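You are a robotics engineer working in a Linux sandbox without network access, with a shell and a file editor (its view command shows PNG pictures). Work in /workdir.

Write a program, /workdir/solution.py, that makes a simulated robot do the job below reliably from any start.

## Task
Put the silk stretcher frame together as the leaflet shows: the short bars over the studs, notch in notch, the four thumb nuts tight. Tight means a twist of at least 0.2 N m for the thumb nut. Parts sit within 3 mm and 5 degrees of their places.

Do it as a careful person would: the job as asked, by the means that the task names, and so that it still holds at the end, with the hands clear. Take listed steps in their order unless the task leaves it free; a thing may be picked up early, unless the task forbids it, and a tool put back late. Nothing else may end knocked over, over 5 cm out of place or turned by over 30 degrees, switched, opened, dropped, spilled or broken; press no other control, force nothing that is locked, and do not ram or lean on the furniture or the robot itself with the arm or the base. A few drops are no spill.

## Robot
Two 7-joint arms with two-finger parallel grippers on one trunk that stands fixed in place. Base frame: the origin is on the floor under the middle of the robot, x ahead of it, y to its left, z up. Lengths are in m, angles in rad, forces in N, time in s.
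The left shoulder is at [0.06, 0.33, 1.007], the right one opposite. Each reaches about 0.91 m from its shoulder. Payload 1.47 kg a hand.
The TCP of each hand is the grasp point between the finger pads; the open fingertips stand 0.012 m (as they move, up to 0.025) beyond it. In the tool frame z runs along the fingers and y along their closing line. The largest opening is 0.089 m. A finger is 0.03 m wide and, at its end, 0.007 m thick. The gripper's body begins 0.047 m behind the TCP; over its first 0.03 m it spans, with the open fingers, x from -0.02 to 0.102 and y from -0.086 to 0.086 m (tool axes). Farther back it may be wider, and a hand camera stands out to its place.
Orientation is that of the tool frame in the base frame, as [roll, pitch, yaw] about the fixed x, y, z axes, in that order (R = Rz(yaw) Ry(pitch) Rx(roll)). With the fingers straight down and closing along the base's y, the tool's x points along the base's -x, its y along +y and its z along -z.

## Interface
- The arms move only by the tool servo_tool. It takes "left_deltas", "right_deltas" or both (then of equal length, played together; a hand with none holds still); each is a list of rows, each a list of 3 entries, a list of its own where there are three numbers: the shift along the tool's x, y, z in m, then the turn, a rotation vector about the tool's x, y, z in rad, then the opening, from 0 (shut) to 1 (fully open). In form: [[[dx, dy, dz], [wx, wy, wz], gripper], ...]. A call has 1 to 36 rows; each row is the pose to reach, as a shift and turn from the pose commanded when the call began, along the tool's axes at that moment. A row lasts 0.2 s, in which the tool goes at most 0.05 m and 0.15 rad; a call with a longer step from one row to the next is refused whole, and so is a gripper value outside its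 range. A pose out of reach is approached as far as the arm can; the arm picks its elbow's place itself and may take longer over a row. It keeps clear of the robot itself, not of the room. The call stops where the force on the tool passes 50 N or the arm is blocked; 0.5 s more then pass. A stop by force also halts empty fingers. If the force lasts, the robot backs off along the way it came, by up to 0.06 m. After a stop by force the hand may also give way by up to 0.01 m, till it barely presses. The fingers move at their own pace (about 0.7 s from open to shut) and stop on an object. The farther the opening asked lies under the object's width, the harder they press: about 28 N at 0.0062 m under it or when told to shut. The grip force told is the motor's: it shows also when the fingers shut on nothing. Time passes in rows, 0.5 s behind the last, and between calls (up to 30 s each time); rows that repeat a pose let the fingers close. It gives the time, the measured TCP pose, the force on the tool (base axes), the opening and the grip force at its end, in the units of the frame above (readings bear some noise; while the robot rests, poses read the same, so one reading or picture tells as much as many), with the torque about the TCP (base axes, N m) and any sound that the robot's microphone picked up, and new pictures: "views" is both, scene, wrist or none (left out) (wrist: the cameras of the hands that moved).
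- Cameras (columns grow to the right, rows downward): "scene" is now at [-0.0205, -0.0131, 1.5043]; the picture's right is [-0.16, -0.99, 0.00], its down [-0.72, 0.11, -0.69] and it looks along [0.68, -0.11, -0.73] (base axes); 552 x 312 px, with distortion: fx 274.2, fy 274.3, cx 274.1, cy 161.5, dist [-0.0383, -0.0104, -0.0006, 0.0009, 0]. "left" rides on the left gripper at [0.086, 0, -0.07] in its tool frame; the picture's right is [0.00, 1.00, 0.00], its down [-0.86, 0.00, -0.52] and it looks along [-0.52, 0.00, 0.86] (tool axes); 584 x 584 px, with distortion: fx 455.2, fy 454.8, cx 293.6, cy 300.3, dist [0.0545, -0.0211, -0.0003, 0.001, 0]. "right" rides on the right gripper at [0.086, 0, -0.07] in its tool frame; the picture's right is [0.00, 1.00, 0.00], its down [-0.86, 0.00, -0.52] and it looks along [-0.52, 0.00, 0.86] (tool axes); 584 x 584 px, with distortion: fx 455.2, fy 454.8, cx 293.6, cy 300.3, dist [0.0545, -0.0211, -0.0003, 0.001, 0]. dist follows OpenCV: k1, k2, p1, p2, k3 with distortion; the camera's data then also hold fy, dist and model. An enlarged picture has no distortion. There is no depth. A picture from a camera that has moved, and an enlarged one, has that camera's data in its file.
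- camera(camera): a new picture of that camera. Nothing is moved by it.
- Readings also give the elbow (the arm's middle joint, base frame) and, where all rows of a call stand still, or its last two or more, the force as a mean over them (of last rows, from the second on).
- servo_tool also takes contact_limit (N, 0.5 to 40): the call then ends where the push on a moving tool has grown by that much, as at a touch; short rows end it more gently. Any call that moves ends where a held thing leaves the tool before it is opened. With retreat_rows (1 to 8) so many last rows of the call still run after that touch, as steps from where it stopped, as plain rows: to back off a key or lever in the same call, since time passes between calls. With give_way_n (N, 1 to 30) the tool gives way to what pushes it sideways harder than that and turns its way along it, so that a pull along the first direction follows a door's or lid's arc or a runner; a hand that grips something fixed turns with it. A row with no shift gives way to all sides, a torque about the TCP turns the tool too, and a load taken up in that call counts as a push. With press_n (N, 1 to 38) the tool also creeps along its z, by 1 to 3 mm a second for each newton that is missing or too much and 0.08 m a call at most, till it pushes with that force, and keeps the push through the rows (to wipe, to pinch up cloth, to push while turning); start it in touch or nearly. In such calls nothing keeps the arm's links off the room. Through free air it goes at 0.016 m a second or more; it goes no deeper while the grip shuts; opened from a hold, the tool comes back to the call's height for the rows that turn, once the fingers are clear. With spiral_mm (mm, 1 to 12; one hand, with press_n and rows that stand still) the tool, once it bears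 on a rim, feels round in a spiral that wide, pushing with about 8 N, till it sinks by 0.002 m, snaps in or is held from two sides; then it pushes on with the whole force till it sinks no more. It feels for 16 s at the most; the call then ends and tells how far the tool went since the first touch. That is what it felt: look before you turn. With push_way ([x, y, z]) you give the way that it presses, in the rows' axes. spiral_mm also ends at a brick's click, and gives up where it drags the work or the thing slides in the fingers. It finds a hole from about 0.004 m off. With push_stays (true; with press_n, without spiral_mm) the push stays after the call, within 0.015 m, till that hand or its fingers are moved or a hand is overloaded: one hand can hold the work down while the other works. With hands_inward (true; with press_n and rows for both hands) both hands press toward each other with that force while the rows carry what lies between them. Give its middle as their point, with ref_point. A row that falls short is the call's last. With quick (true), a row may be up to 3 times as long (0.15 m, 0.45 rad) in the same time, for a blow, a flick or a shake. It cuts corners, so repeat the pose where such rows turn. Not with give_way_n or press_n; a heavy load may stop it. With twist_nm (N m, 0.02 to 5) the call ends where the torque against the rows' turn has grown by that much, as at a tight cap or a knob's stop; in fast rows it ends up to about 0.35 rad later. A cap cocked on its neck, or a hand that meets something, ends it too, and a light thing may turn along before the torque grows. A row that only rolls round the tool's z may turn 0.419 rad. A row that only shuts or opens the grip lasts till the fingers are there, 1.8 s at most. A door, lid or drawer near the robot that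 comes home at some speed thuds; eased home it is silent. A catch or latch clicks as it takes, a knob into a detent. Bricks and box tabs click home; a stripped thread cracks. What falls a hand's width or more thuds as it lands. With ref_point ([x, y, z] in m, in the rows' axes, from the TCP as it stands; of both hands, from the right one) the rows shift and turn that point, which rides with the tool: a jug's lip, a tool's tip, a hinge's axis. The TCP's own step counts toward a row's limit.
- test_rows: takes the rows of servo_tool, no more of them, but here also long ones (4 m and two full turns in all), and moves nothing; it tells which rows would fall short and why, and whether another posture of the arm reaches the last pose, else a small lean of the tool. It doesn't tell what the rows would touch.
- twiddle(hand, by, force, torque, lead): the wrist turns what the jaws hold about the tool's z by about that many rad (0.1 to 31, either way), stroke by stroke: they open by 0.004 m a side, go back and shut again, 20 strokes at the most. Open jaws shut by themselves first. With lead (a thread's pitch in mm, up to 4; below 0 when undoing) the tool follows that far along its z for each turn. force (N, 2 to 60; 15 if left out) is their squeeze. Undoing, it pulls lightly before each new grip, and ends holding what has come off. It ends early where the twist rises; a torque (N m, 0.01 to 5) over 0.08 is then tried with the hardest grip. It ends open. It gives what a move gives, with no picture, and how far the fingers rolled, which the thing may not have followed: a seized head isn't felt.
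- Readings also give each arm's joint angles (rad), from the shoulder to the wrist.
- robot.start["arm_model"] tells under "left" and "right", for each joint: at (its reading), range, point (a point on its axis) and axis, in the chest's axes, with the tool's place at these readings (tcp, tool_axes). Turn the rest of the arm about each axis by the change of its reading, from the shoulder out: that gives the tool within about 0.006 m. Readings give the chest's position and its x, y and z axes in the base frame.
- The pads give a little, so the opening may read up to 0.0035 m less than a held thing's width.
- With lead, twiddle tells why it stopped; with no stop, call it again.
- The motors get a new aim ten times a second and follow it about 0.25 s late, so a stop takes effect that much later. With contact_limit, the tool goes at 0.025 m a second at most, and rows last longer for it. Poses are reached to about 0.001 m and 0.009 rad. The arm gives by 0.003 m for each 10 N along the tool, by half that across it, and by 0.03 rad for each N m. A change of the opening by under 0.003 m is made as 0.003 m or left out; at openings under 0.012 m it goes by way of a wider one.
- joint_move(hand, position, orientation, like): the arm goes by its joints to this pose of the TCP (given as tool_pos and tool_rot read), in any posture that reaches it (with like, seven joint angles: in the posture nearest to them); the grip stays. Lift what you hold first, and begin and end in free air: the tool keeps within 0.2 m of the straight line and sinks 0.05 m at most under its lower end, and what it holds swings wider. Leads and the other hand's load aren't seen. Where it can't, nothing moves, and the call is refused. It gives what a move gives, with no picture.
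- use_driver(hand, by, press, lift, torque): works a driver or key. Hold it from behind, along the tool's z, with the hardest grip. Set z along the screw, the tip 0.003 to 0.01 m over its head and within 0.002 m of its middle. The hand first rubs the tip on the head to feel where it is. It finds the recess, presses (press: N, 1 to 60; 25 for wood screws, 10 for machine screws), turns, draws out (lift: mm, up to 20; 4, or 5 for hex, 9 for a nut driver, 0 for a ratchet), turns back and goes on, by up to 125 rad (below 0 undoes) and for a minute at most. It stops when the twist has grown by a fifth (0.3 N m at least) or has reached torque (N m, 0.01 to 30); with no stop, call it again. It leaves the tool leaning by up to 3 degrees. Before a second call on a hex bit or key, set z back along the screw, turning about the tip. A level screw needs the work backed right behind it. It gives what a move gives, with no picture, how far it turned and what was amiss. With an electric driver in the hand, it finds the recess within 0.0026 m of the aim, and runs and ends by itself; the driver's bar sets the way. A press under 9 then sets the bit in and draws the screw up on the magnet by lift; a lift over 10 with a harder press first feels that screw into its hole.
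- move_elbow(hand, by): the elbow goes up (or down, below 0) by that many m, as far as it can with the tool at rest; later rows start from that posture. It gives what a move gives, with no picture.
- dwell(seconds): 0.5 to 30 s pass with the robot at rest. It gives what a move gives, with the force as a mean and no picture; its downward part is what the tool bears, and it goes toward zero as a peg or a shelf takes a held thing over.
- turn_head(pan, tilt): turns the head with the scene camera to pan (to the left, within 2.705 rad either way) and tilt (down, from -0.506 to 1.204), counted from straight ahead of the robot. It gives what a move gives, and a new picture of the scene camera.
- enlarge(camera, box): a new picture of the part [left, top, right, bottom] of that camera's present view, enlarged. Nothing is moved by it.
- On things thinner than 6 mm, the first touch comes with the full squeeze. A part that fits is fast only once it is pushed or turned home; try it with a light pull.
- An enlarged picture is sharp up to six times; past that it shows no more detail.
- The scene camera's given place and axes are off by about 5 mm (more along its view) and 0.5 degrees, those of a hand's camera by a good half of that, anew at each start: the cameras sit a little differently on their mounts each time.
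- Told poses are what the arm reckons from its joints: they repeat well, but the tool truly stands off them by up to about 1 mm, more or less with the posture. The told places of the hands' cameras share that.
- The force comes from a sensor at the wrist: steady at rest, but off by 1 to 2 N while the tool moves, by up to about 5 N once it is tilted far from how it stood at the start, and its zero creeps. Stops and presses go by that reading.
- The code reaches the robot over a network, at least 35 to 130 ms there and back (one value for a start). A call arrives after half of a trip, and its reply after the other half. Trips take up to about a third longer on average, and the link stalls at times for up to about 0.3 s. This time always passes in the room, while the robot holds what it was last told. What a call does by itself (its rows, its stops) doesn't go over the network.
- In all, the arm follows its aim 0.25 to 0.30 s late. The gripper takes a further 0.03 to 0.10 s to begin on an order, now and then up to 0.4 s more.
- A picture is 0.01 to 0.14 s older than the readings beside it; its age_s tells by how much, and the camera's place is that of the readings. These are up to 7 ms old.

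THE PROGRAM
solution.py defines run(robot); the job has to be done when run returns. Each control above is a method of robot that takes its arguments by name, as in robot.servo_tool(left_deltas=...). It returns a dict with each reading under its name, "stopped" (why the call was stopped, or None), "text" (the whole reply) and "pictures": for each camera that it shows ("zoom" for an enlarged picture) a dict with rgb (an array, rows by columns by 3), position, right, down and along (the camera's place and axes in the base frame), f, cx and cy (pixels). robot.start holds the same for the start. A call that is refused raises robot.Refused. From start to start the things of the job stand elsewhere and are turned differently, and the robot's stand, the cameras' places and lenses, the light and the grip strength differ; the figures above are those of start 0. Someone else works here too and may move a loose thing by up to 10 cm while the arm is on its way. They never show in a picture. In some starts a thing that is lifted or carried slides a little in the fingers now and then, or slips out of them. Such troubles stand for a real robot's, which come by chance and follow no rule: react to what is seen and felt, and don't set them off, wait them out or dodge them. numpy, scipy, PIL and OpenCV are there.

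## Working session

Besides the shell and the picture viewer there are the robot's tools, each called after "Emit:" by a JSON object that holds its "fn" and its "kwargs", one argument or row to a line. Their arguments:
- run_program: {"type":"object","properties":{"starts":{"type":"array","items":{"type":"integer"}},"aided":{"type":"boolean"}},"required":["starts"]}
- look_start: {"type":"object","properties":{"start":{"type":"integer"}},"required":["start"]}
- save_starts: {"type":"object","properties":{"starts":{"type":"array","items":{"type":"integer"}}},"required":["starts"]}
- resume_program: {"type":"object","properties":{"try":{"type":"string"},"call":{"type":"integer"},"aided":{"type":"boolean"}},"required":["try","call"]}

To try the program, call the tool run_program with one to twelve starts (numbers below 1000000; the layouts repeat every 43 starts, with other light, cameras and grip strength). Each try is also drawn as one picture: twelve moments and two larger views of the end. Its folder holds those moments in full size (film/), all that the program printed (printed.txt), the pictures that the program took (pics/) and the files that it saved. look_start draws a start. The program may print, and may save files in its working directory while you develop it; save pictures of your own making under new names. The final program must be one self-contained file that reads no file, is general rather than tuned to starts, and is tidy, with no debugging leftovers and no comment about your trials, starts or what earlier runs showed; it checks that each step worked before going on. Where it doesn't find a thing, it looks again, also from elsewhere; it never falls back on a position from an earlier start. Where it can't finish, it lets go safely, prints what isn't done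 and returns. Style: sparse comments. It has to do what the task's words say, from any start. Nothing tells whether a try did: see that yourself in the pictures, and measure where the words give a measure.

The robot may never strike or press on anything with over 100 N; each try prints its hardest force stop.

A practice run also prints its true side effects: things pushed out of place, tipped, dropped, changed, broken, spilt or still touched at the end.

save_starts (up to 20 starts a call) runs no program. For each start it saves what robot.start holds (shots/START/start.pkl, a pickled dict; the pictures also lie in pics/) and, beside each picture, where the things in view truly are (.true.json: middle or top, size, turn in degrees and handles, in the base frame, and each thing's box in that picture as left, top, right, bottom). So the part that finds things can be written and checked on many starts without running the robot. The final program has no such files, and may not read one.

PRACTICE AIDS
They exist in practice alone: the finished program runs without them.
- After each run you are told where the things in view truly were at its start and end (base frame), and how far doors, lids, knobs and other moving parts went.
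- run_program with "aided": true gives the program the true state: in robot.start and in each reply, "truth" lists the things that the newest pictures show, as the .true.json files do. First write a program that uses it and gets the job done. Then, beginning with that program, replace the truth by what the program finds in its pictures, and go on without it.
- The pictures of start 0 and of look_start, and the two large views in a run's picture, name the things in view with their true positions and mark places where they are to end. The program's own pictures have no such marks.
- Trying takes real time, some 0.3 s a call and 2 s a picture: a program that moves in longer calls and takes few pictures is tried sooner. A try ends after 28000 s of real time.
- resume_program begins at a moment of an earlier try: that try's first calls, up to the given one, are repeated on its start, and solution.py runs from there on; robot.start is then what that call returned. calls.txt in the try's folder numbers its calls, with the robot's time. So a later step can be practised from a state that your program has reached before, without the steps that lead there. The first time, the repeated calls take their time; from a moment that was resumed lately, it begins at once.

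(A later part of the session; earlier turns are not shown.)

```bash
cd /workdir && cat src/d_plan.py; sed -n 1,250p src/e_job.py
```

```text
Stance = namedtuple("Stance", "cost yaw space")
Plan = namedtuple("Plan", "cost part target arm shift lean pick place")
NO_PLAN = Plan(np.inf, *[None] * 7)
NO_GAIN, NO_WAY = 10.0, 50.0
GRIP_SHIFTS = {"long": (0, 0.02, -0.02, 0.04, -0.04), "short": (0, 0.025, -0.025), "nut": (0, 0.006, -0.006)}


def shortfall(value, wanted):
    return max(0.0, 1.0 - value / wanted) ** 2


def foot_point(part, yaw, shift):
    """The level of the part's foot, so far from its middle toward `yaw`."""
    if part.kind == "nut":
        return np.array([*part.middle[:2], part.heights()[0]]) + shift * heading(yaw)
    return part.point(shift * np.cos(part.yaw - yaw), 0.0, 0.009) - 0.009 * UP


def grip_point(part, yaw, shift=0.0, lean=0.0):
    """Where the TCP is when the fingertips hold the part's sides just above its foot."""
    spare = 0.003 if part.kind != "nut" else 0.005 if part.tilt < 0.2 else 0.0015
    tips = spare + 0.014 * abs(np.sin(lean))
    return foot_point(part, yaw, shift) + 0.009 * UP - tool_axes(yaw, lean)[:, 2] * (TIP_LENGTH - (0.009 - tips) / np.cos(lean))


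def clearance(points, parts):
    return min((part.distance(points).min() for part in parts), default=1.0)


def obstacles(part, others, level):
    """Those of the others that rise above the level, with a nut standing in for each stud that is not the part's own."""
    studs = [Part("nut", stud + (STUD_TOP - HEIGHT["nut"]) * UP) for bar in others if bar.kind == "long" for stud in bar.joints()
             if apart(stud, part.pos) > 0.006]
    return [other for other in others + studs if other.heights()[1] > level + 0.004]


class Site:
    """Where the frame is built, with its long bars across the robot's front."""

    def __init__(self, x, y):
        self.centre = np.array([x, y, 0.0])
        self.lanes = [Part("long", [x + way * HOLE_AT, y, 0.0], np.pi / 2) for way in (1, -1)]
        self.ends = [Part("short", [x, y + way * STUD_AT, 0.0]) for way in (1, -1)]
        self.studs = np.vstack([lane.joints() for lane in self.lanes])
        self.viewpoint = np.array([x - 0.05, y, 0.2]), np.pi, 0.25

    def distance(self, points):
        over = np.abs(np.asarray(points)[..., :2] - self.centre[:2]) - [HALF_LENGTH["short"], HALF_LENGTH["long"]]
        return np.linalg.norm(np.maximum(over, 0), axis=-1)

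    def has_in_lane(self, bar):
        return any(lane.distance(bar.joints()).max() < -0.004 and apart(lane.pos, bar.pos) < 0.012 for lane in self.lanes)

    def targets(self, kind):
        return {"long": [lane.pos for lane in self.lanes], "short": [end.pos for end in self.ends], "nut": self.studs}[kind]


class Planner:
    """Chooses where to build, and how to take and put each part."""

    def __init__(self, arms, board):
        self.arms, self.board = arms, board

    def choose_site(self, parts):
        xs = self.board.front + np.arange(0.11, 0.161, 0.01)
        sites = [Site(x, y) for x in xs for y in np.arange(-0.3, 0.301, 0.01)]
        site = min(sites, key=lambda site: self.site_cost(site, parts))
        if self.site_cost(site, parts) >= NO_WAY:
            raise Setback("there is no place on the bench that both arms reach")
        return site

    def site_cost(self, site, parts):
        reach = min(arm.spare_reach(stud + 0.1 * UP) for arm in self.arms for stud in site.studs
                    if arm.side * (stud[1] - site.centre[1]) > 0)
        if reach < 0.01 or min(arm.spare_reach(*site.viewpoint) for arm in self.arms) < 0.005:
            return NO_WAY
        margin = self.board.margin(np.vstack([bar.rim() for bar in site.lanes + site.ends]))
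        swing = self.board.room(np.vstack([stud + ring(0.112, 16) + 0.1 * UP for stud in site.studs]))
        if margin < 0.004 or swing < 0.0:
            return NO_WAY
        cost = 3 * shortfall(reach, 0.05) + 2 * shortfall(margin, 0.03) + 3 * shortfall(swing, 0.02)
        cost += sum(part.kind != "long" and clearance(part.rim(), [site]) < FINGER_ROOM for part in parts)
        for kind in COUNT:
            relays = [[not any(arm.reaches(part.pos) and arm.reaches(target) for arm in self.arms) for target in site.targets(kind)]
                      for part in parts if part.kind == kind]
            cost += (1.0 if kind == "nut" else 3.0) * np.array(relays)[linear_sum_assignment(relays)].sum()
        return cost + abs(site.centre[1])

    def stance(self, arm, part, shift, lean, others, yaws=None):
        """The best way to have the fingers round a part that lies so."""
        best = Stance(np.inf, 0.0, 0.0)
        in_the_way = obstacles(part, others, min(foot_point(part, part.yaw, way * shift)[2] for way in (1, -1)))
        if yaws is None:
            any_way = part.kind == "nut" and np.sin(part.tilt) < 0.2
            yaws = np.arange(24) * np.pi / 12 if any_way else (part.yaw, part.yaw + np.pi)
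        for yaw in yaws:
            pos = grip_point(part, yaw, shift, lean)
            reach = arm.spare_reach(np.array([*pos[:2], max(TRAVEL, pos[2] + 0.045)]), yaw, lean)
            wrist = WRIST_RANGE - abs(arm.wrist_angle(pos, yaw))
            if reach < 0.002 or wrist < 0:
                continue
            room = self.board.room(pos + HAND @ tool_axes(yaw, lean).T)
            space = clearance(foot_point(part, yaw, shift) + FINGERS @ rot_z(yaw).T, in_the_way)
            cost = (2 * shortfall(reach, 0.04) + shortfall(wrist, 0.9) + 3 * shortfall(room, 0.02) + 4 * shortfall(space, 0.014)
                    + 0.05 * abs(arm.wrist_angle(pos, yaw)) + NO_WAY * (space < 0.001))
            best = min(best, Stance(cost, yaw, space))
        return best

    def picks(self, part, parts, leans=(0.0,), shifts=None, yaws=None):
        """Plans, still without a target, for all ways to take the part; the best first."""
        plans = []
        for arm, shift, lean in itertools.product(self.arms, shifts or GRIP_SHIFTS[part.kind], leans):
            pick = self.stance(arm, part, shift, lean, without(parts, part), yaws)
            cost = pick.cost + (500 if part.kind == "nut" else 25) * abs(shift) + 5 * abs(lean)
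            cost += 0.3 * (not arm.reaches(part.pos) or arm.side * part.pos[1] < 0)
            plans.append(Plan(cost, part, None, arm, shift, lean, pick, None))
        return sorted((plan for plan in plans if np.isfinite(plan.cost)), key=lambda plan: plan.cost)

    def ease(self, part, parts):
        return min((plan.cost for plan in self.picks(part, parts)), default=NO_WAY / 2)

    def complete(self, picks, target, parts):
        """The best of the picks for bringing the part to this target."""
        best = NO_PLAN
        for plan in picks:
            if plan.cost < best.cost:
                place = self.stance(plan.arm, target, plan.shift, plan.lean, without(parts, plan.part))
                if plan.cost + place.cost < best.cost:
                    best = plan._replace(cost=plan.cost + place.cost, target=target, place=place)
        return best

    def delivery(self, movers, targets, parts):
        """The best direct move of one of the movers to one of the targets, if there is a fair one."""
        plans = []
        for part in movers:
            picks = self.picks(part, parts)
            rivals = [other for other in without(parts, part) if other.kind == part.kind]
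            plans += [self.complete(picks, target, parts) for target in targets if clearance(target.rim(), rivals) > 0.008]
        return min((plan for plan in plans if plan.cost < 16), key=lambda plan: plan.cost + self.flexibility(plan), default=None)

    def flexibility(self, plan):
        """What both arms reach is left for later."""
        return sum(all(arm.reaches(thing.pos) for arm in self.arms) for thing in (plan.part, plan.target))

    def spots(self, part, parts, reserved, gap=0.028):
        """Places for the part with this gap to the others and to the reserved ground, the nearest first."""
        others = without(parts, part) + reserved
        xs, ys = self.board.front + np.arange(0.035, 0.25, 0.015), np.arange(-0.54, 0.5, 0.015)
        for x, y in sorted(itertools.product(xs, ys), key=lambda point: apart(point, part.pos)):
            for yaw in (0.0,) if part.kind == "nut" else (np.pi / 2, 0.0):
                spot = Part(part.kind, [x, y, 0.0], yaw)
                rim = spot.rim()
                if clearance(rim, others) > gap and self.board.margin(rim) > gap - 0.008:
                    yield spot

    def spot_cost(self, part, spot):
        return 2 * apart(spot.pos, part.pos) + 3 * shortfall(self.board.margin(spot.rim()), 0.07)

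    def detour(self, part, goals, parts, spots):
        """The best move of the part to one of the spots from which some arm can bring it to one of the goals."""
        picks = self.picks(part, parts, (0.0, 0.25, 0.45))
        carriers = [arm for arm in self.arms if any(arm.reaches(goal) for goal in goals)]
        plans, fallback = [], []
        for spot in spots:
            if not any(plan.arm.reaches(spot.pos) for plan in picks):
                continue
            found = plans if any(arm.reaches(spot.pos) for arm in carriers) and apart(spot.pos, part.pos) > 0.01 else fallback
            if len(found) < 25:
                plan = self.complete(picks, spot, parts)
                onward = 0.5 * (not all(arm.reaches(spot.pos) for arm in carriers)) + NO_GAIN * (found is fallback)
                found.append(plan._replace(cost=plan.cost + onward + self.spot_cost(part, spot)))
            if len(plans) >= 25 and min(plan.cost for plan in plans) < picks[0].cost + 6:
                break
        return min(plans + fallback, key=lambda plan: plan.cost, default=NO_PLAN)

    def tipping(self, nut, parts, spots):
        """The best move that tips a nut toward upright, by a quarter turn at most, and lays it on one of the spots."""
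        others = without(parts, nut)
        needed = nut.tilt - (np.pi / 2 if nut.tilt > 1.9 else 0.0)
        start = np.clip(GREATEST_LEAN - needed, -0.2 if nut.tilt > 1.9 else -0.35, 0.0)
        forward = None if np.sin(nut.tilt) < 0.2 else [nut.yaw]
        options = [(plan, min(start + needed, GREATEST_LEAN)) for plan in self.picks(nut, parts, (start,), (-0.004,), forward)]
        options += [(plan._replace(cost=plan.cost + 30), 0.0) for plan in self.picks(nut, parts)[:2]]
        best = NO_PLAN
        for spot, (plan, lean), yaw in itertools.product(spots, options, (np.pi / 2, -np.pi / 2)):
            cost = plan.cost + self.spot_cost(nut, spot) + 10 * shortfall(self.board.margin(spot.rim()), 0.1)
            hand = Part("short", spot.pos + 0.12 * heading(yaw), yaw)
            if cost < best.cost and (lean < 0.6 or clearance(hand.rim(), others) > 0.055):
                pitch = nut.copy().square_to(plan.pick.yaw).pitch + lean - plan.lean
                target = Part("nut", spot.pos, yaw, pitch).rest_at(spot.pos)
                place = self.stance(plan.arm, target, plan.shift, lean, others, [yaw])
                if cost + place.cost < best.cost:
                    best = plan._replace(cost=cost + place.cost, target=target, place=place)
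        return best

    def way_out(self, part, parts):
        """The direction in which a part slides best into the open."""
        others = obstacles(part, without(parts, part), part.heights()[0])

        def gain(way):
            rims = [part.rim() + step * way[:2] for step in (0.005, 0.015, 0.03)]
            return sum(min(clearance(rim, others), self.board.margin(rim)) for rim in rims)

        return max(ring(1, 24), key=gain)


def rolls(start, end, opening):
    """Rows that set the grip and then roll the hand about its own axis, following the thread."""
    angles = np.linspace(start, end, int(np.ceil(abs(end - start) / 0.4)) + 1)
    return [[[0.0, 0.0, angle * THREAD_LEAD], [0.0, 0.0, angle], opening / FULL_OPENING] for angle in angles.tolist()]


def is_askew(part):
    """Whether it has to be turned over before it can be used."""
    return part.tilt > 0.1 if part.kind == "nut" else abs(part.roll) > 0.5


def misplacement(bar, target):
    """How far a long bar's studs are from the target's; a shift along the bar counts less."""
    gaps = [(nearest(bar.joints(), stud) - stud) @ target.axes() for stud in target.joints()]
    return np.abs(np.array(gaps) * [0.35, 1.0, 0.0]).max()


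class Job:
    def __init__(self, robot):
        self.robot = robot
        self.arms = [Arm(robot, "left"), Arm(robot, "right")]
        self.board = self.planner = self.site = self.handled = None
        self.parts, self.tight = [], []

    # What is known

    def of(self, kind):
        return [part for part in self.parts if part.kind == kind]

    def studs(self):
        return np.array([stud for bar in self.of("long") for stud in bar.joints()]).reshape(-1, 3)

    def is_mounted(self, part):
        """Whether a short bar or a nut sits on the studs."""
        if part.kind == "nut":
            holes, is_down = [part.pos], part.tilt < 0.1 and part.pos[2] < THREAD_START + 0.003
        else:
            holes, is_down = part.joints(), part.kind == "short" and not part.is_perched()
        return is_down and all((apart(self.studs(), hole) < 0.005).any() for hole in holes)

    def mounted(self, kind):
        return [part for part in self.of(kind) if self.is_mounted(part)]

    def loose(self, kind):
        return without(self.of(kind), *self.mounted(kind))

    def frame(self):
        return self.of("long") + self.mounted("short") + self.mounted("nut")

    def seat_near(self, point):
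        """The place of the short bar at this end of the long bars."""
        one, other = (nearest(bar.joints(), point) for bar in self.of("long"))
        return Part("short", (one + other) / 2, np.arctan2(*(one - other)[1::-1]))

    def partner_of(self, bar):
        """The place of the other long bar."""
        places = np.array([bar.point(0.0, way * 2 * HOLE_AT) for way in (1, -1)])
        return Part("long", nearest(places, self.site.centre), bar.yaw)

    def free_seats(self):
        seats = [self.seat_near(end.pos) for end in self.site.ends]
        return [seat for seat in seats if all(apart(seat.pos, bar.pos) > 0.05 for bar in self.mounted("short"))]

    def reserved(self, part):
        """The ground that the part has to stay off while other bars are still to be laid."""
        if not self.site or part.kind == "long" or not without(self.loose("short"), part):
            return []
        return self.free_seats() if self.mounted("short") else [self.site]

    def left_to_do(self):
        nuts = self.mounted("nut")
        counts = {"short bars to seat": 2 - len(self.mounted("short")), "thumb nuts to put on": 4 - len(nuts),
                  "thumb nuts to tighten": 4 - sum(nut in self.tight for nut in nuts)}
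        return ", ".join(f"{what}: {count}" for what, count in counts.items() if count)

    # Moving about

    def route(self, arm, pos, yaw, lean=0.0):
        """Moves the hand over the parts, drawn back from the leaflet while it turns or goes far."""
        def drawn_back(point):
            return np.minimum(point, [self.board.front + 0.15, np.inf, np.inf])

        pos = np.asarray(pos, float)
        yaw = arm.unwound(pos, yaw)
        step = 0.03 if arm.load else 0.045
        arm.rise_to(TRAVEL)
        for is_retry in (False, True):
            if is_retry or arm.is_twisted():
                note("twisted", arm.name, arm.pos, arm.joints, is_retry, bool(arm.load))  # DEV
                start, end, side = (np.array([self.board.front + 0.04, y, 0.22]) for y in (arm.pos[1], pos[1], arm.side * 0.3))
                arm.gets_to((drawn_back(arm.pos), arm.yaw, arm.lean), (start, arm.yaw, 0.0), step=step)
                if arm.pos[2] > 0.14 and not arm.untwist(end, yaw):
                    arm.untwist(side, arm.yaw_for(side, 0.0))
            poses = [(pos, yaw, lean)]
            if abs(yaw - arm.yaw) > 0.3 or apart(pos, arm.pos) > 0.06:
                poses = [(drawn_back(arm.pos), arm.yaw, arm.lean), (drawn_back(pos), yaw, lean)] + poses
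            if arm.gets_to(*poses, step=step) and (is_retry or not arm.is_twisted()):
                return
        raise Setback(f"the {arm.name} arm does not get to its place")

    def park(self, arm):
        pos = np.array([0.3, arm.side * 0.52, 0.2])
        if apart(arm.pos, pos) > 0.02:
            self.route(arm, pos, arm.yaw_for(pos, np.clip(arm.wrist_angle(arm.pos, arm.yaw), -1.5, 1.5)))

    def travel(self, arm, pos, yaw, lean=0.0):
        """Like route, with the other hand out of the way unless it holds the frame."""
        for other in without(self.arms, arm):
            if other.opening:
                self.park(other)
        self.route(arm, pos, yaw, lean)

    # Looking

    def find_bench(self):
        """Maps the bench roughly from the first pictures, or else from a new one."""
        def mapped(reply):
            return Board([View(picture, self.arms[0].mount) for picture in reply["pictures"].values()])

        try:
            self.board = mapped(self.robot.start)
        except Setback:
            self.board = mapped(self.robot.turn_head(pan=0.0, tilt=0.9))

    def tour(self, stations):
        views = []
        for arm in sorted(self.arms, key=lambda arm: arm.side * arm.pos[1]):
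            arm.opening = FULL_OPENING
            for ahead, outward, height, wrist in stations:
                pos = np.array([self.board.front + ahead, arm.side * outward, height])
                if arm.spare_reach(pos) > 0.005:
                    self.travel(arm, pos, arm.yaw_for(pos, arm.side * wrist))
                    views.append(arm.look())
        return views

    def survey(self):
        """Finds all parts, from more places if need be. Those that lie where they were known keep their identity."""
        views, found = [], []
        for stations in STATIONS:
            views += self.tour(stations)
            if not self.planner:
                self.get_bearings(views)
            self.confirm(found, views)
            for find_hints in (bar_hints, nut_hints):
                for hint in find_hints(views, self.board, found)[:5] if lacks(found, *COUNT) else ():
                    part = lacks(found, *(BARS if hint.kind in BARS else [hint.kind])) and self.examine(hint, found)
                    if part:
                        admit(found, part)
                        self.confirm(found, views)
            # What is missing may lie under a bar that has fallen across it.
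            explained = not lacks(found, *COUNT) or any(part.kind in BARS and part.is_perched() for part in found)
            note("survey", len(views), len(found), *[f"{part.kind[0]}{np.round(part.state * 1e3).astype(int).tolist()}" for part in found])  # DEV
            dev_truth(self)  # DEV
            if explained:
                break
        for part in self.parts:
            admit(found, part)
        self.parts = found
        if not explained:
            raise Setback("not all parts are to be seen")

    def confirm(self, found, views):
        """Adds those of the known parts that the views show in their places."""
        for part in without(self.parts, *found):
            if still_there(part, views, without(self.parts + found, part)):
                admit(found, part)

    def examine(self, hint, others):
        """Looks closely, from two sides, at a place where a part may lie."""
        arm = max(self.arms, key=lambda arm: arm.spare_reach(hint.pos))
        arm.opening = FULL_OPENING
        yaw = arm.yaw_for(hint.pos, np.copysign(2.4, arm.wrist_angle(arm.pos, arm.yaw)))
        back, aside, height = (0.02, 0.035, 0.11) if hint.kind == "nut" else (0.065, 0.06, 0.2)
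        views = []
        for way in (1, -1):
            pos = hint.pos - back * heading(yaw) + way * aside * heading(hint.yaw + np.pi / 2) + height * UP
            pos[0] = min(pos[0], self.board.front + 0.24)
            pos -= 1.5 * max(0.0, 0.015 - arm.spare_reach(pos)) * heading(arm.bearing(pos))
            self.travel(arm, pos, yaw)
            views.append(arm.look())
        return make_out(hint, views, others)

    def get_bearings(self, views):
        """Maps the bench, and calibrates the cameras on the parts."""
        self.board = Board(views)
        self.parts = flat_parts(views, self.board)
        if not self.parts:
            raise Setback("no part is to be seen")
        for arm in sorted(self.arms, key=lambda arm: arm.side * arm.pos[1]):
            self.calibrate(arm)
        self.board = Board(views)
        self.planner = Planner(self.arms, self.board)

    def calibrate(self, arm):
        """Finds how the camera sits on the hand by turning it over the parts."""
        marks = np.vstack([part.pos if part.kind == "nut" else part.joints() for part in self.parts])
        spots = [np.array([self.board.front + 0.13, y, 0.12]) for y in np.arange(-0.4, 0.41, 0.02)]
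        spot = max((spot for spot in spots if arm.spare_reach(spot) > 0.03 and arm.side * spot[1] > -0.15),
                   key=lambda spot: np.exp(-(apart(marks, spot) / 0.14) ** 2).sum())
        way = np.copysign(1.0, arm.wrist_angle(arm.pos, arm.yaw))
        views = []
        for wrist, lean in ((2.2, 0.0), (0.8, 0.0), (0.0, 0.5), (-0.8, 0.0), (-2.2, 0.0)):
            self.travel(arm, spot, arm.yaw_for(spot, way * wrist), lean)
            views.append(arm.look())
        before = arm.mount.copy()
        matches = [edges for edges in calibrate(self.parts, views) if (edges.support() or 0) > 0.75]
        note("calibrated", arm.name, arm.mount * 1e3, len(matches))  # DEV
        if sum(any(edges.view is view for edges in matches) for view in views) < 4:
            arm.mount[:] = before
            raise Setback(f"the {arm.name} camera could not be calibrated")

    def expect(self, part, view, reach=0.007, free=()):
        """The part as the view shows it, where it should be."""
        edges = locate(part, view, reach, without(self.parts, part), free)
        note("expect", part.kind, (edges.part.state - part.state) * 1e3, shares(edges))  # DEV
        if not borne_out(edges):
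            raise Setback(f"a {NAME[part.kind]} is not where it should be")
        return edges.part

    def measure_joint(self, bar, point, view):
        """Measures a bar of the frame at its joint near `point`, and takes the rest of the frame along."""
        joint = nearest(self.expect(bar, view).joints(), point)
        shift = joint - nearest(bar.joints(), point)
        for part in self.frame():
            part.state[:3] += shift
        return joint

    def measure_load(self, arm, view):
        """Follows any slide of the held part since it was taken."""
        part = arm.load
        seen = self.expect(part, view, 0.006, (Z, PITCH))
        seen.state[:3] -= arm.axes @ arm.fit_error[:3]
        seen.state[PITCH] -= arm.fit_error[3]
        shift, swing = seen.middle - part.middle, abs(seen.pitch - part.pitch)
        if part.kind == "nut":
            # A nut is too small to tell its distance, so its slide is taken to go straight down.
            ray, ahead = seen.middle - view.camera()[0], heading(arm.yaw)
            seen.put(seen.middle - ray * (shift @ ahead) / (ray @ ahead), part.yaw, seen.pitch if swing > 0.06 else part.pitch)
        elif abs(shift[2]) < 0.001 and swing < 0.012:
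            seen = self.expect(part, view, 0.005)
        if abs(seen.pos[2] - part.pos[2]) > 0.001 or abs(seen.pitch - part.pitch) > 0.01:  # DEV
            note("SLID", (seen.state - part.state) * 1e3)  # DEV
        part.state[:] = seen.state
        arm.hold(part)

    def inspect(self, arm, bars):
        """Measures these bars from above the site."""
        arm.opening = FULL_OPENING
```

```bash
cd /workdir && sed -n 250,670p src/e_job.py
```

```text
        arm.opening = FULL_OPENING
        self.travel(arm, *self.site.viewpoint)
        view = arm.look()
        for bar in bars:
            bar.state[:] = self.expect(bar, view).state
        return view

    # Taking and putting

    def close_on(self, arm, part, stance, shift=0.0, lean=0.0):
        yaw = stance.yaw
        arm.opening = LOOK_OPENING
        self.travel(arm, [*grip_point(part, yaw, shift, lean)[:2], max(TRAVEL, part.heights()[1] + 0.045)], yaw, lean)
        part.state[:] = self.expect(part, arm.look()).state
        if part.kind != "nut":
            yaw += wrap(part.yaw - yaw, np.pi)
        pos = grip_point(part, yaw, shift, lean)
        yaw = arm.unwound(pos, yaw)
        arm.opening = 2 * (HALF_WIDTH + np.clip(stance.space - 0.003, 0.0025, 0.007))
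        arm.go((pos + 0.03 * UP, yaw, lean), step=0.012)
        if arm.lower((pos, yaw, lean), step=0.004) > 0.003:
            raise Setback(f"the fingers met something beside a {NAME[part.kind]}")
        arm.set_opening(0.0)
        note("closed", arm.name, part.kind, f"w {arm.width * 1e3:.1f}", arm.reply[arm.name + "_grip_force"], (arm.pos - pos) * 1e3, arm.joints)  # DEV
        if part.kind in BARS and is_askew(part):
            part.put(part.middle, part.yaw, part.pitch, np.copysign(np.pi / 2, part.roll) * (arm.width < 0.022))
        if not (0.016 if part.roll else 0.022) < arm.width < 0.031:
            raise Setback(f"the fingers did not close on the {NAME[part.kind]}")

    def take(self, plan):
        note("take", plan.arm.name, plan.part.kind, plan.part.pos * 1e3, "->", plan.target.pos * 1e3, f"cost {plan.cost:.1f} shift {plan.shift} lean {plan.lean} space {plan.pick.space:.3f}")  # DEV
        arm, part = plan.arm, plan.part
        self.handled = part
        self.close_on(arm, part, plan.pick, plan.shift, plan.lean)
        arm.hold(part)
        if not is_askew(part):
            view = arm.look()
            part.state[:] = self.expect(part, view, 0.004, (Z, PITCH) if part.kind in BARS and part.is_perched() else ()).state
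            arm.hold(part)
            # The part is not lifted yet, so any further height or tilt that a free fit finds is the fit's own error.
            error = locate(part, view, 0.0, (), (Z, PITCH)).part.state - part.state
            arm.fit_error = np.r_[error[:3] @ arm.axes, error[PITCH]]

    def carry(self, arm, target, yaw, aside=0.0):
        """Brings the held part over the target, or so far aside, and gives the picture from there."""
        pos, yaw, lean = arm.pose_for(target, yaw)
        arm.rise_to(max(TRAVEL, arm.pos[2] + 0.047))
        if is_askew(arm.load):
            return self.travel(arm, [*pos[:2], TRAVEL], yaw)
        self.travel(arm, [*(pos + aside * heading(yaw))[:2], max(TRAVEL, arm.pos[2] - 0.002)], yaw, lean)
        view = arm.look()
        self.measure_load(arm, view)
        return view

    def put_down(self, arm, target):
        arm.go(arm.pose_for(target, arm.yaw, 0.032), step=0.012)
        gap = arm.lower(arm.pose_for(target, arm.yaw), 0.002, step=0.003)
        note("put", f"{gap * 1e3:.1f}")  # DEV
        if gap > 0.005:
            raise Setback(f"something is in the way of the {NAME[target.kind]}")

    def let_go(self, arm, gap=0.005):
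        part = arm.load
        arm.release(gap)
        if part:
            part.put(part.middle, part.yaw, 0.0, part.roll).rest_at(part.middle)
        arm.rise_to(TRAVEL)

    def plan_aside(self, part, goals):
        """The best move to a free spot; narrow spots, and at last the reserved ground, serve if nothing else does."""
        plans = []
        for reserved, gap, penalty in ((self.reserved(part), 0.028, 0), (self.reserved(part), 0.022, 1), ([], 0.022, 20)):
            spots = self.planner.spots(part, self.parts, reserved, gap)
            if part.kind == "nut" and is_askew(part):
                plan = self.planner.tipping(part, self.parts, spots)
            else:
                plan = self.planner.detour(part, goals, self.parts, spots)
            plans.append(plan._replace(cost=plan.cost + penalty))
            if plan.cost < NO_GAIN:
                break
        return min(plans, key=lambda plan: plan.cost)

    def set_aside(self, part, goals=None, depth=0):
        """Moves a part to a free spot, from where it can reach the goals; one that is not upright is tipped there."""
        plan = self.plan_aside(part, goals or self.site.targets(part.kind))
        if plan.cost >= NO_WAY:
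            return self.make_room(part, depth)
        arm, spot = plan.arm, plan.target
        self.take(plan)
        was_askew = is_askew(part)
        spot.put(spot.middle, spot.yaw, spot.pitch, part.roll).rest_at(spot.middle)
        self.carry(arm, spot, plan.place.yaw)
        self.put_down(arm, spot)
        self.let_go(arm)
        if was_askew and part.kind in BARS:
            self.topple(part)
        elif was_askew:
            seen = self.examine(Part("nut", spot.middle * [1, 1, 0]), without(self.parts, part))
            if not seen:
                raise Setback("a thumb nut has rolled away")
            part.state[:] = seen.state

    def make_room(self, part, depth):
        """Moves the neighbour that keeps the fingers from a part, or else drags the part itself."""
        neighbour = min(without(self.parts, part), key=lambda other: other.distance(part.rim()).min())
        is_fixed = self.mounted("short") and neighbour in self.frame()
        if depth > 1 or is_fixed or part.is_perched() or neighbour.distance(part.rim()).min() > 0.02:
            self.drag(part)
        else:
            self.set_aside(neighbour, depth=depth + 1)

    def point_at(self, part, yaw):
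        """Brings a hand over the part, measures the part and shuts the fingers. Gives the arm."""
        options = [(self.planner.stance(arm, part, 0.0, 0.0, [], (yaw, yaw + np.pi)), arm) for arm in self.arms]
        stance, arm = min(options, key=lambda option: option[0])
        if stance.cost >= NO_WAY:
            raise Setback(f"a {NAME[part.kind]} is out of reach")
        self.handled = part
        arm.opening = LOOK_OPENING
        self.travel(arm, [*part.middle[:2], TRAVEL + 0.01], stance.yaw)
        part.state[:] = self.expect(part, arm.look()).state
        arm.set_opening(0.0)
        return arm

    def drag(self, part):
        """Slides a part into the open under the fingertips."""
        way = self.planner.way_out(part, self.parts)
        arm = self.point_at(part, np.arctan2(way[1], way[0]))
        note("drag", arm.name, part.kind, part.pos * 1e3, way)  # DEV
        pos = np.array([*(part.middle + 0.003 * way)[:2], part.heights()[1] + TIP_LENGTH])
        arm.go((pos + 0.012 * UP, arm.yaw, 0.0), step=0.012)
        arm.lower((pos, arm.yaw, 0.0), 0.004, 3.0)
        arm.follow([(arm.pos + 0.035 * way, arm.yaw, 0.0)], 0.004, press_n=5.0)
        note("dragged", (arm.pos - pos) * 1e3)  # DEV
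        part.state[[X, Y]] += (arm.pos - pos)[:2]
        arm.rise_to(TRAVEL)
        arm.set_opening(LOOK_OPENING)

    def topple(self, bar):
        """Pushes a bar that lies on its side over onto its foot."""
        arm = self.point_at(bar, bar.yaw)
        way = np.sign(bar.roll) * heading(bar.yaw + np.pi / 2)
        pos = bar.middle - 0.024 * way + (0.01 + TIP_LENGTH) * UP
        arm.go((pos + 0.02 * UP, arm.yaw, 0.0), step=0.012)
        arm.lower((pos, arm.yaw, 0.0))
        arm.follow([(arm.pos + 0.036 * way, arm.yaw, 0.0)], 0.004, contact_limit=8.0)
        note("toppled", arm.name, bar.state * 1e3, (arm.pos - pos) * 1e3)  # DEV
        arm.rise_to(TRAVEL)
        arm.set_opening(LOOK_OPENING)

    def plan_delivery(self, movers, targets):
        """A direct move of one of the parts to one of the targets, after detours if there is none."""
        for _ in range(4):
            plan = self.planner.delivery(movers, targets, self.parts)
            if plan:
                return plan
            self.set_aside(min(movers, key=lambda part: self.planner.ease(part, self.parts)), [target.pos for target in targets])
        raise Setback(f"a {NAME[movers[0].kind]} cannot be brought to its place")

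    def feel_onto_studs(self, arm, target, above, force):
        """Lowers the held part, trying places round the aim till it sinks over the studs."""
        for offset in (np.zeros(3), *ring(0.0013, 6), *(ring(0.0026, 7) if target.kind == "nut" else ())):
            if offset.any():
                arm.rise_to(arm.pose_for(target, arm.yaw, above)[0][2])
                self.measure_load(arm, arm.look())
            pos, yaw, lean = arm.pose_for(target, arm.yaw)
            arm.go((pos + offset + above * UP, yaw, lean), step=0.01)
            gap = arm.lower((pos + offset, yaw, lean), 0.004, force)
            note("feel", target.kind, offset[:2] * 1e3, (arm.load.pos - target.pos) * 1e3, arm.reply[arm.name + "_force"])  # DEV
            if gap < 0.002:
                return gap
        raise Setback(f"the {NAME[target.kind]} does not go over its stud")

    # The leaflet's steps

    def unstack(self):
        """Lays parts that have fallen onto others back on the bench, the topmost first."""
        for _ in range(8):
            perched = [part for part in without(self.parts, *self.mounted("nut")) if part.is_perched()]
            if not perched:
                return
            part = max(perched, key=lambda part: part.middle[2])
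            self.set_aside(part)
            if part.kind in BARS:
                self.survey()
        raise Setback("parts are left lying on each other")

    def clear_site(self):
        for _ in range(10):
            blockers = [part for part in self.loose("short") + self.loose("nut") if clearance(part.rim(), self.reserved(part)) < FINGER_ROOM]
            if not blockers:
                return
            self.set_aside(min(blockers, key=lambda part: self.planner.ease(part, self.parts)))
        raise Setback("the place for the frame does not get clear")

    def lay_long_bars(self):
        """Lays the long bars side by side, as far apart as the holes of the short bars."""
        for attempt in range(9):
            bars = self.of("long")
            laid = [bar for bar in bars if self.mounted("short") or self.site.has_in_lane(bar)]
            if laid:
                options = [self.planner.delivery(without(bars, bar), [self.partner_of(bar)], self.parts) for bar in laid]
                plan = min(filter(None, options), key=lambda plan: plan.cost, default=None)
                plan = plan or self.plan_delivery(without(bars, laid[0]), [self.partner_of(laid[0])])
                self.inspect(plan.arm, laid)
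                plan = plan._replace(target=self.partner_of(without(bars, plan.part)[0]))
                note("pair", f"{misplacement(plan.part, plan.target) * 1e3:.2f}")  # DEV
                if len(laid) == 2 and misplacement(plan.part, plan.target) < 0.0009 + 0.0001 * attempt:
                    return
            else:
                plan = self.plan_delivery(bars, self.site.lanes)
            arm = plan.arm
            self.take(plan)
            if plan.part not in laid:
                self.carry(arm, plan.target, plan.place.yaw)
                self.put_down(arm, plan.target)
            if laid:
                self.slide_to(arm, plan.target)
            self.let_go(arm)
        raise Setback("the long bars do not come to lie parallel")

    def slide_to(self, arm, target):
        """Slides the held bar on the bench till the arm's readings put its studs at the target's."""
        for _ in range(3):
            pos, yaw, _ = arm.pose_for(target, arm.yaw)
            arm.go((np.array([*pos[:2], arm.pos[2]]), yaw, arm.lean), step=0.004)
            note("slide", f"{misplacement(arm.load, target) * 1e3:.2f}")  # DEV
            if misplacement(arm.load, target) < 0.0006:
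                return

    def seat_short_bar(self):
        plan = self.plan_delivery(self.loose("short"), self.free_seats())
        arm, bar = plan.arm, plan.part
        self.take(plan)
        view = self.carry(arm, plan.target, plan.place.yaw)
        near, far = sorted(self.of("long"), key=lambda long: long.distance(view.camera()[0]))
        self.measure_joint(near, plan.target.pos, view)
        self.feel_onto_studs(arm, self.seat_near(plan.target.pos), 0.024, 8.0)
        self.let_go(arm)
        seen = self.expect(bar, arm.look(), 0.003, (Z, PITCH))
        if seen.joints()[:, 2].max() > 0.005 or not self.is_mounted(seen):
            raise Setback("a short bar does not sit in its notches")

    def upright_nuts(self):
        """The loose nuts that lie collar down; one is turned over if there is none."""
        for _ in range(6):
            nuts = [nut for nut in self.loose("nut") if not is_askew(nut)]
            if nuts:
                return nuts
            self.set_aside(min(self.loose("nut"), key=lambda nut: nut.tilt))
        raise Setback("a thumb nut does not come to lie collar down")

    def start_nut(self):
        free = [stud for stud in self.studs() if all(apart(stud, nut.pos) > 0.01 for nut in self.mounted("nut"))]
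        plan = self.plan_delivery(self.upright_nuts(), [Part("nut", stud + THREAD_START * UP) for stud in free])
        arm, nut, stud = plan.arm, plan.part, plan.target.pos
        self.take(plan)
        view = self.carry(arm, plan.target, arm.yaw_for(stud, 1.5), 0.04)
        stud = self.measure_joint(min(self.of("long"), key=lambda bar: bar.distance(stud)), stud, view)
        target = Part("nut", stud + THREAD_START * UP)
        arm.go(arm.pose_for(target, arm.yaw, 0.02), step=0.02)
        if self.feel_onto_studs(arm, target, 0.009, 3.0) < -0.003:
            raise Setback("a thumb nut missed its stud")
        arm.load = None
        arm.servo(rolls(0.0, 3.0, 0.0))
        arm.release()
        arm.rise_to(TRAVEL + 0.01)
        nut.state[:] = self.expect(nut, arm.look(), 0.004).state
        nut.state[PITCH] = 0.0

    def hold_frame(self, arm):
        bar = max(self.mounted("short"), key=lambda bar: arm.side * bar.pos[1])
        self.close_on(arm, bar, self.planner.stance(arm, bar, 0.0, 0.0, without(self.parts, bar)))

    def tighten(self, arm, nut):
        """Screws a nut down stroke by stroke, and pulls it tight."""
        self.handled = nut
        arm.opening = LOOK_OPENING
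        above = np.array([*nut.pos[:2], TRAVEL + 0.01])
        self.travel(arm, above, arm.yaw_for(above, -1.5))
        views = [arm.look()]
        arm.go((above, arm.yaw_for(above, 1.5), 0.0))
        views.append(arm.look())
        fits = [locate(nut, view, 0.007) for view in views]
        if not all(map(borne_out, fits)):
            raise Setback("a thumb nut is not on its stud")
        for edges in fits:
            edges.part = nut
        adjust(fits, [([(nut.state, index)], 0.01) for index in (X, Y, Z)], 8)
        note("nut at", nut.pos * 1e3, [shares(edges) for edges in fits])  # DEV
        pos = np.array([*nut.pos[:2], HEIGHT["short"] + 0.005 + TIP_LENGTH])
        start = pos, arm.yaw_for(pos, 1.5), 0.0
        arm.opening = STROKE_OPENING
        if arm.lower(start, step=0.004) > 0.003:
            raise Setback("the fingers met something beside a thumb nut")
        for _ in range(12):
            resisted = arm.servo(2 * (rolls(0.0, 3.0, 0.0) + rolls(3.0, 0.0, STROKE_OPENING)), twist_nm=0.1)
            note("strokes", (arm.pos - pos) * 1e3, f"wrist {arm.wrist_angle(arm.pos, arm.yaw):.2f}", arm.torque, arm.reply[arm.name + "_force"], arm.reply["stopped"])  # DEV
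            if resisted and self.pull_tight(arm, start):
                break
        else:
            raise Setback("a thumb nut does not get tight")
        arm.rise_to(TRAVEL + 0.01)
        nut.state[Z] = HEIGHT["short"]
        seen = self.expect(nut, arm.look(), 0.005)
        if apart(seen.pos, nut.pos) > 0.0018:
            raise Setback("a thumb nut has stuck above the bar")
        self.tight.append(nut)

    def pull_tight(self, arm, start):
        """Turns on in small steps, reading the twist at rest; ends open at `start`. Gives whether it is tight."""
        arm.set_opening(STROKE_OPENING)
        arm.go(start)
        slack = arm.torque[2]
        arm.set_opening(0.0)
        twists = []
        while len(twists) < 36 and not (twists and max(twists) > TWIST_WANTED):
            arm.servo([arm.row(spin=[0.0, 0.0, 0.03])])
            twists.append(arm.torque[2] - slack)
        note("twists", np.array(twists), f"w {arm.width * 1e3:.1f}")  # DEV
        arm.set_opening(STROKE_OPENING)
        arm.go(start)
        return max(twists) > TWIST_NEEDED

    def tighten_nuts(self):
        """Each hand tightens the nuts on its side while the other keeps the frame from turning."""
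        for arm, helper in itertools.permutations(self.arms):
            nuts = sorted(self.of("nut"), key=lambda nut: -arm.side * nut.pos[1])[:2]
            nuts = without(nuts, *self.tight)
            if nuts:
                self.hold_frame(helper)
                for nut in nuts:
                    self.tighten(arm, nut)
                self.let_go(helper)

    def assemble(self):
        if not self.board:
            self.find_bench()
        if not dev_resumed():  # DEV
            self.survey()  # DEV
        self.survey()  # FINAL
        if self.mounted("short"):
            self.site = Site(*np.mean([bar.pos[:2] for bar in self.of("long")], axis=0))
        elif not self.site:
            self.site = self.planner.choose_site(self.parts)
            note("site", self.site.centre * 1e3, f"front {self.board.front:.3f} cost {self.planner.site_cost(self.site, self.parts):.1f}")  # DEV
        dev_mark(self)  # DEV
        self.unstack()
        while self.loose("short"):
            dev_mark(self)  # DEV
            self.clear_site()
            self.lay_long_bars()
            self.seat_short_bar()
        while self.loose("nut"):
            dev_mark(self)  # DEV
            self.start_nut()
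        dev_mark(self)  # DEV
        if SKIP_TIGHTEN: return  # DEV
        self.tighten_nuts()
        self.survey()
        if self.left_to_do():
            raise Setback("the last look shows that something is left to do")

    def lay_down_load(self, arm):
        """Puts the held part on the nearest free spot that the arm gets to."""
        part = arm.load
        pitch = arm.load_pitch if part.kind == "nut" and abs(arm.load_pitch) > 0.6 else 0.0
        for spot in itertools.islice(self.planner.spots(part, self.parts, self.reserved(part)), 0, 600, 12):
            spot = Part(part.kind, spot.pos, spot.yaw, pitch, part.roll).rest_at(spot.pos)
            stance = self.planner.stance(arm, spot, 0.0, 0.0, without(self.parts, part))
            if stance.cost + self.planner.spot_cost(part, spot) < 4:
                try:
                    self.travel(arm, *arm.pose_for(spot, stance.yaw, 0.05))
                    return self.put_down(arm, spot)
                except Setback as setback:
                    print(f"Setback: {setback}.")
                    if not arm.load:
                        return

    def free_hands(self):
        """Sets down whatever is held and lifts the hands well clear. The part last handled has to be found anew."""
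        for arm in self.arms:
            if arm.load and arm.load.heights()[0] > 0.005:
                self.lay_down_load(arm)
            if arm.pos[2] < 0.12:
                arm.release()
                arm.follow([(np.array([*arm.pos[:2], 0.125]), arm.yaw, arm.lean)], 0.015)
        self.parts, self.handled = without(self.parts, self.handled), None

    def withdraw(self):
        self.free_hands()
        for arm in sorted(self.arms, key=lambda arm: -arm.side * arm.pos[1]) if self.board else ():
            self.park(arm)


def run(robot):
    job = Job(robot)
    dev_start(job, robot)  # DEV
    setbacks = []
    while len(setbacks) < 30 and not (setbacks and setbacks.count(setbacks[-1]) > 5):
        try:
            if setbacks:
                job.free_hands()
                dev_mark(job)  # DEV
            job.assemble()
            break
        except (Setback, robot.Refused) as setback:
            print(f"Setback: {setback}.")
            dev_setback(job, setback)  # DEV
            setbacks.append((str(setback), job.left_to_do()))
    left = job.left_to_do()
    print(f"Not done. Left are {left}." if left else "The frame is together and its four thumb nuts are tight.")
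    for _ in range(3):
        try:
            return job.withdraw()
        except (Setback, robot.Refused) as setback:
            print(f"Setback: {setback}.")
```

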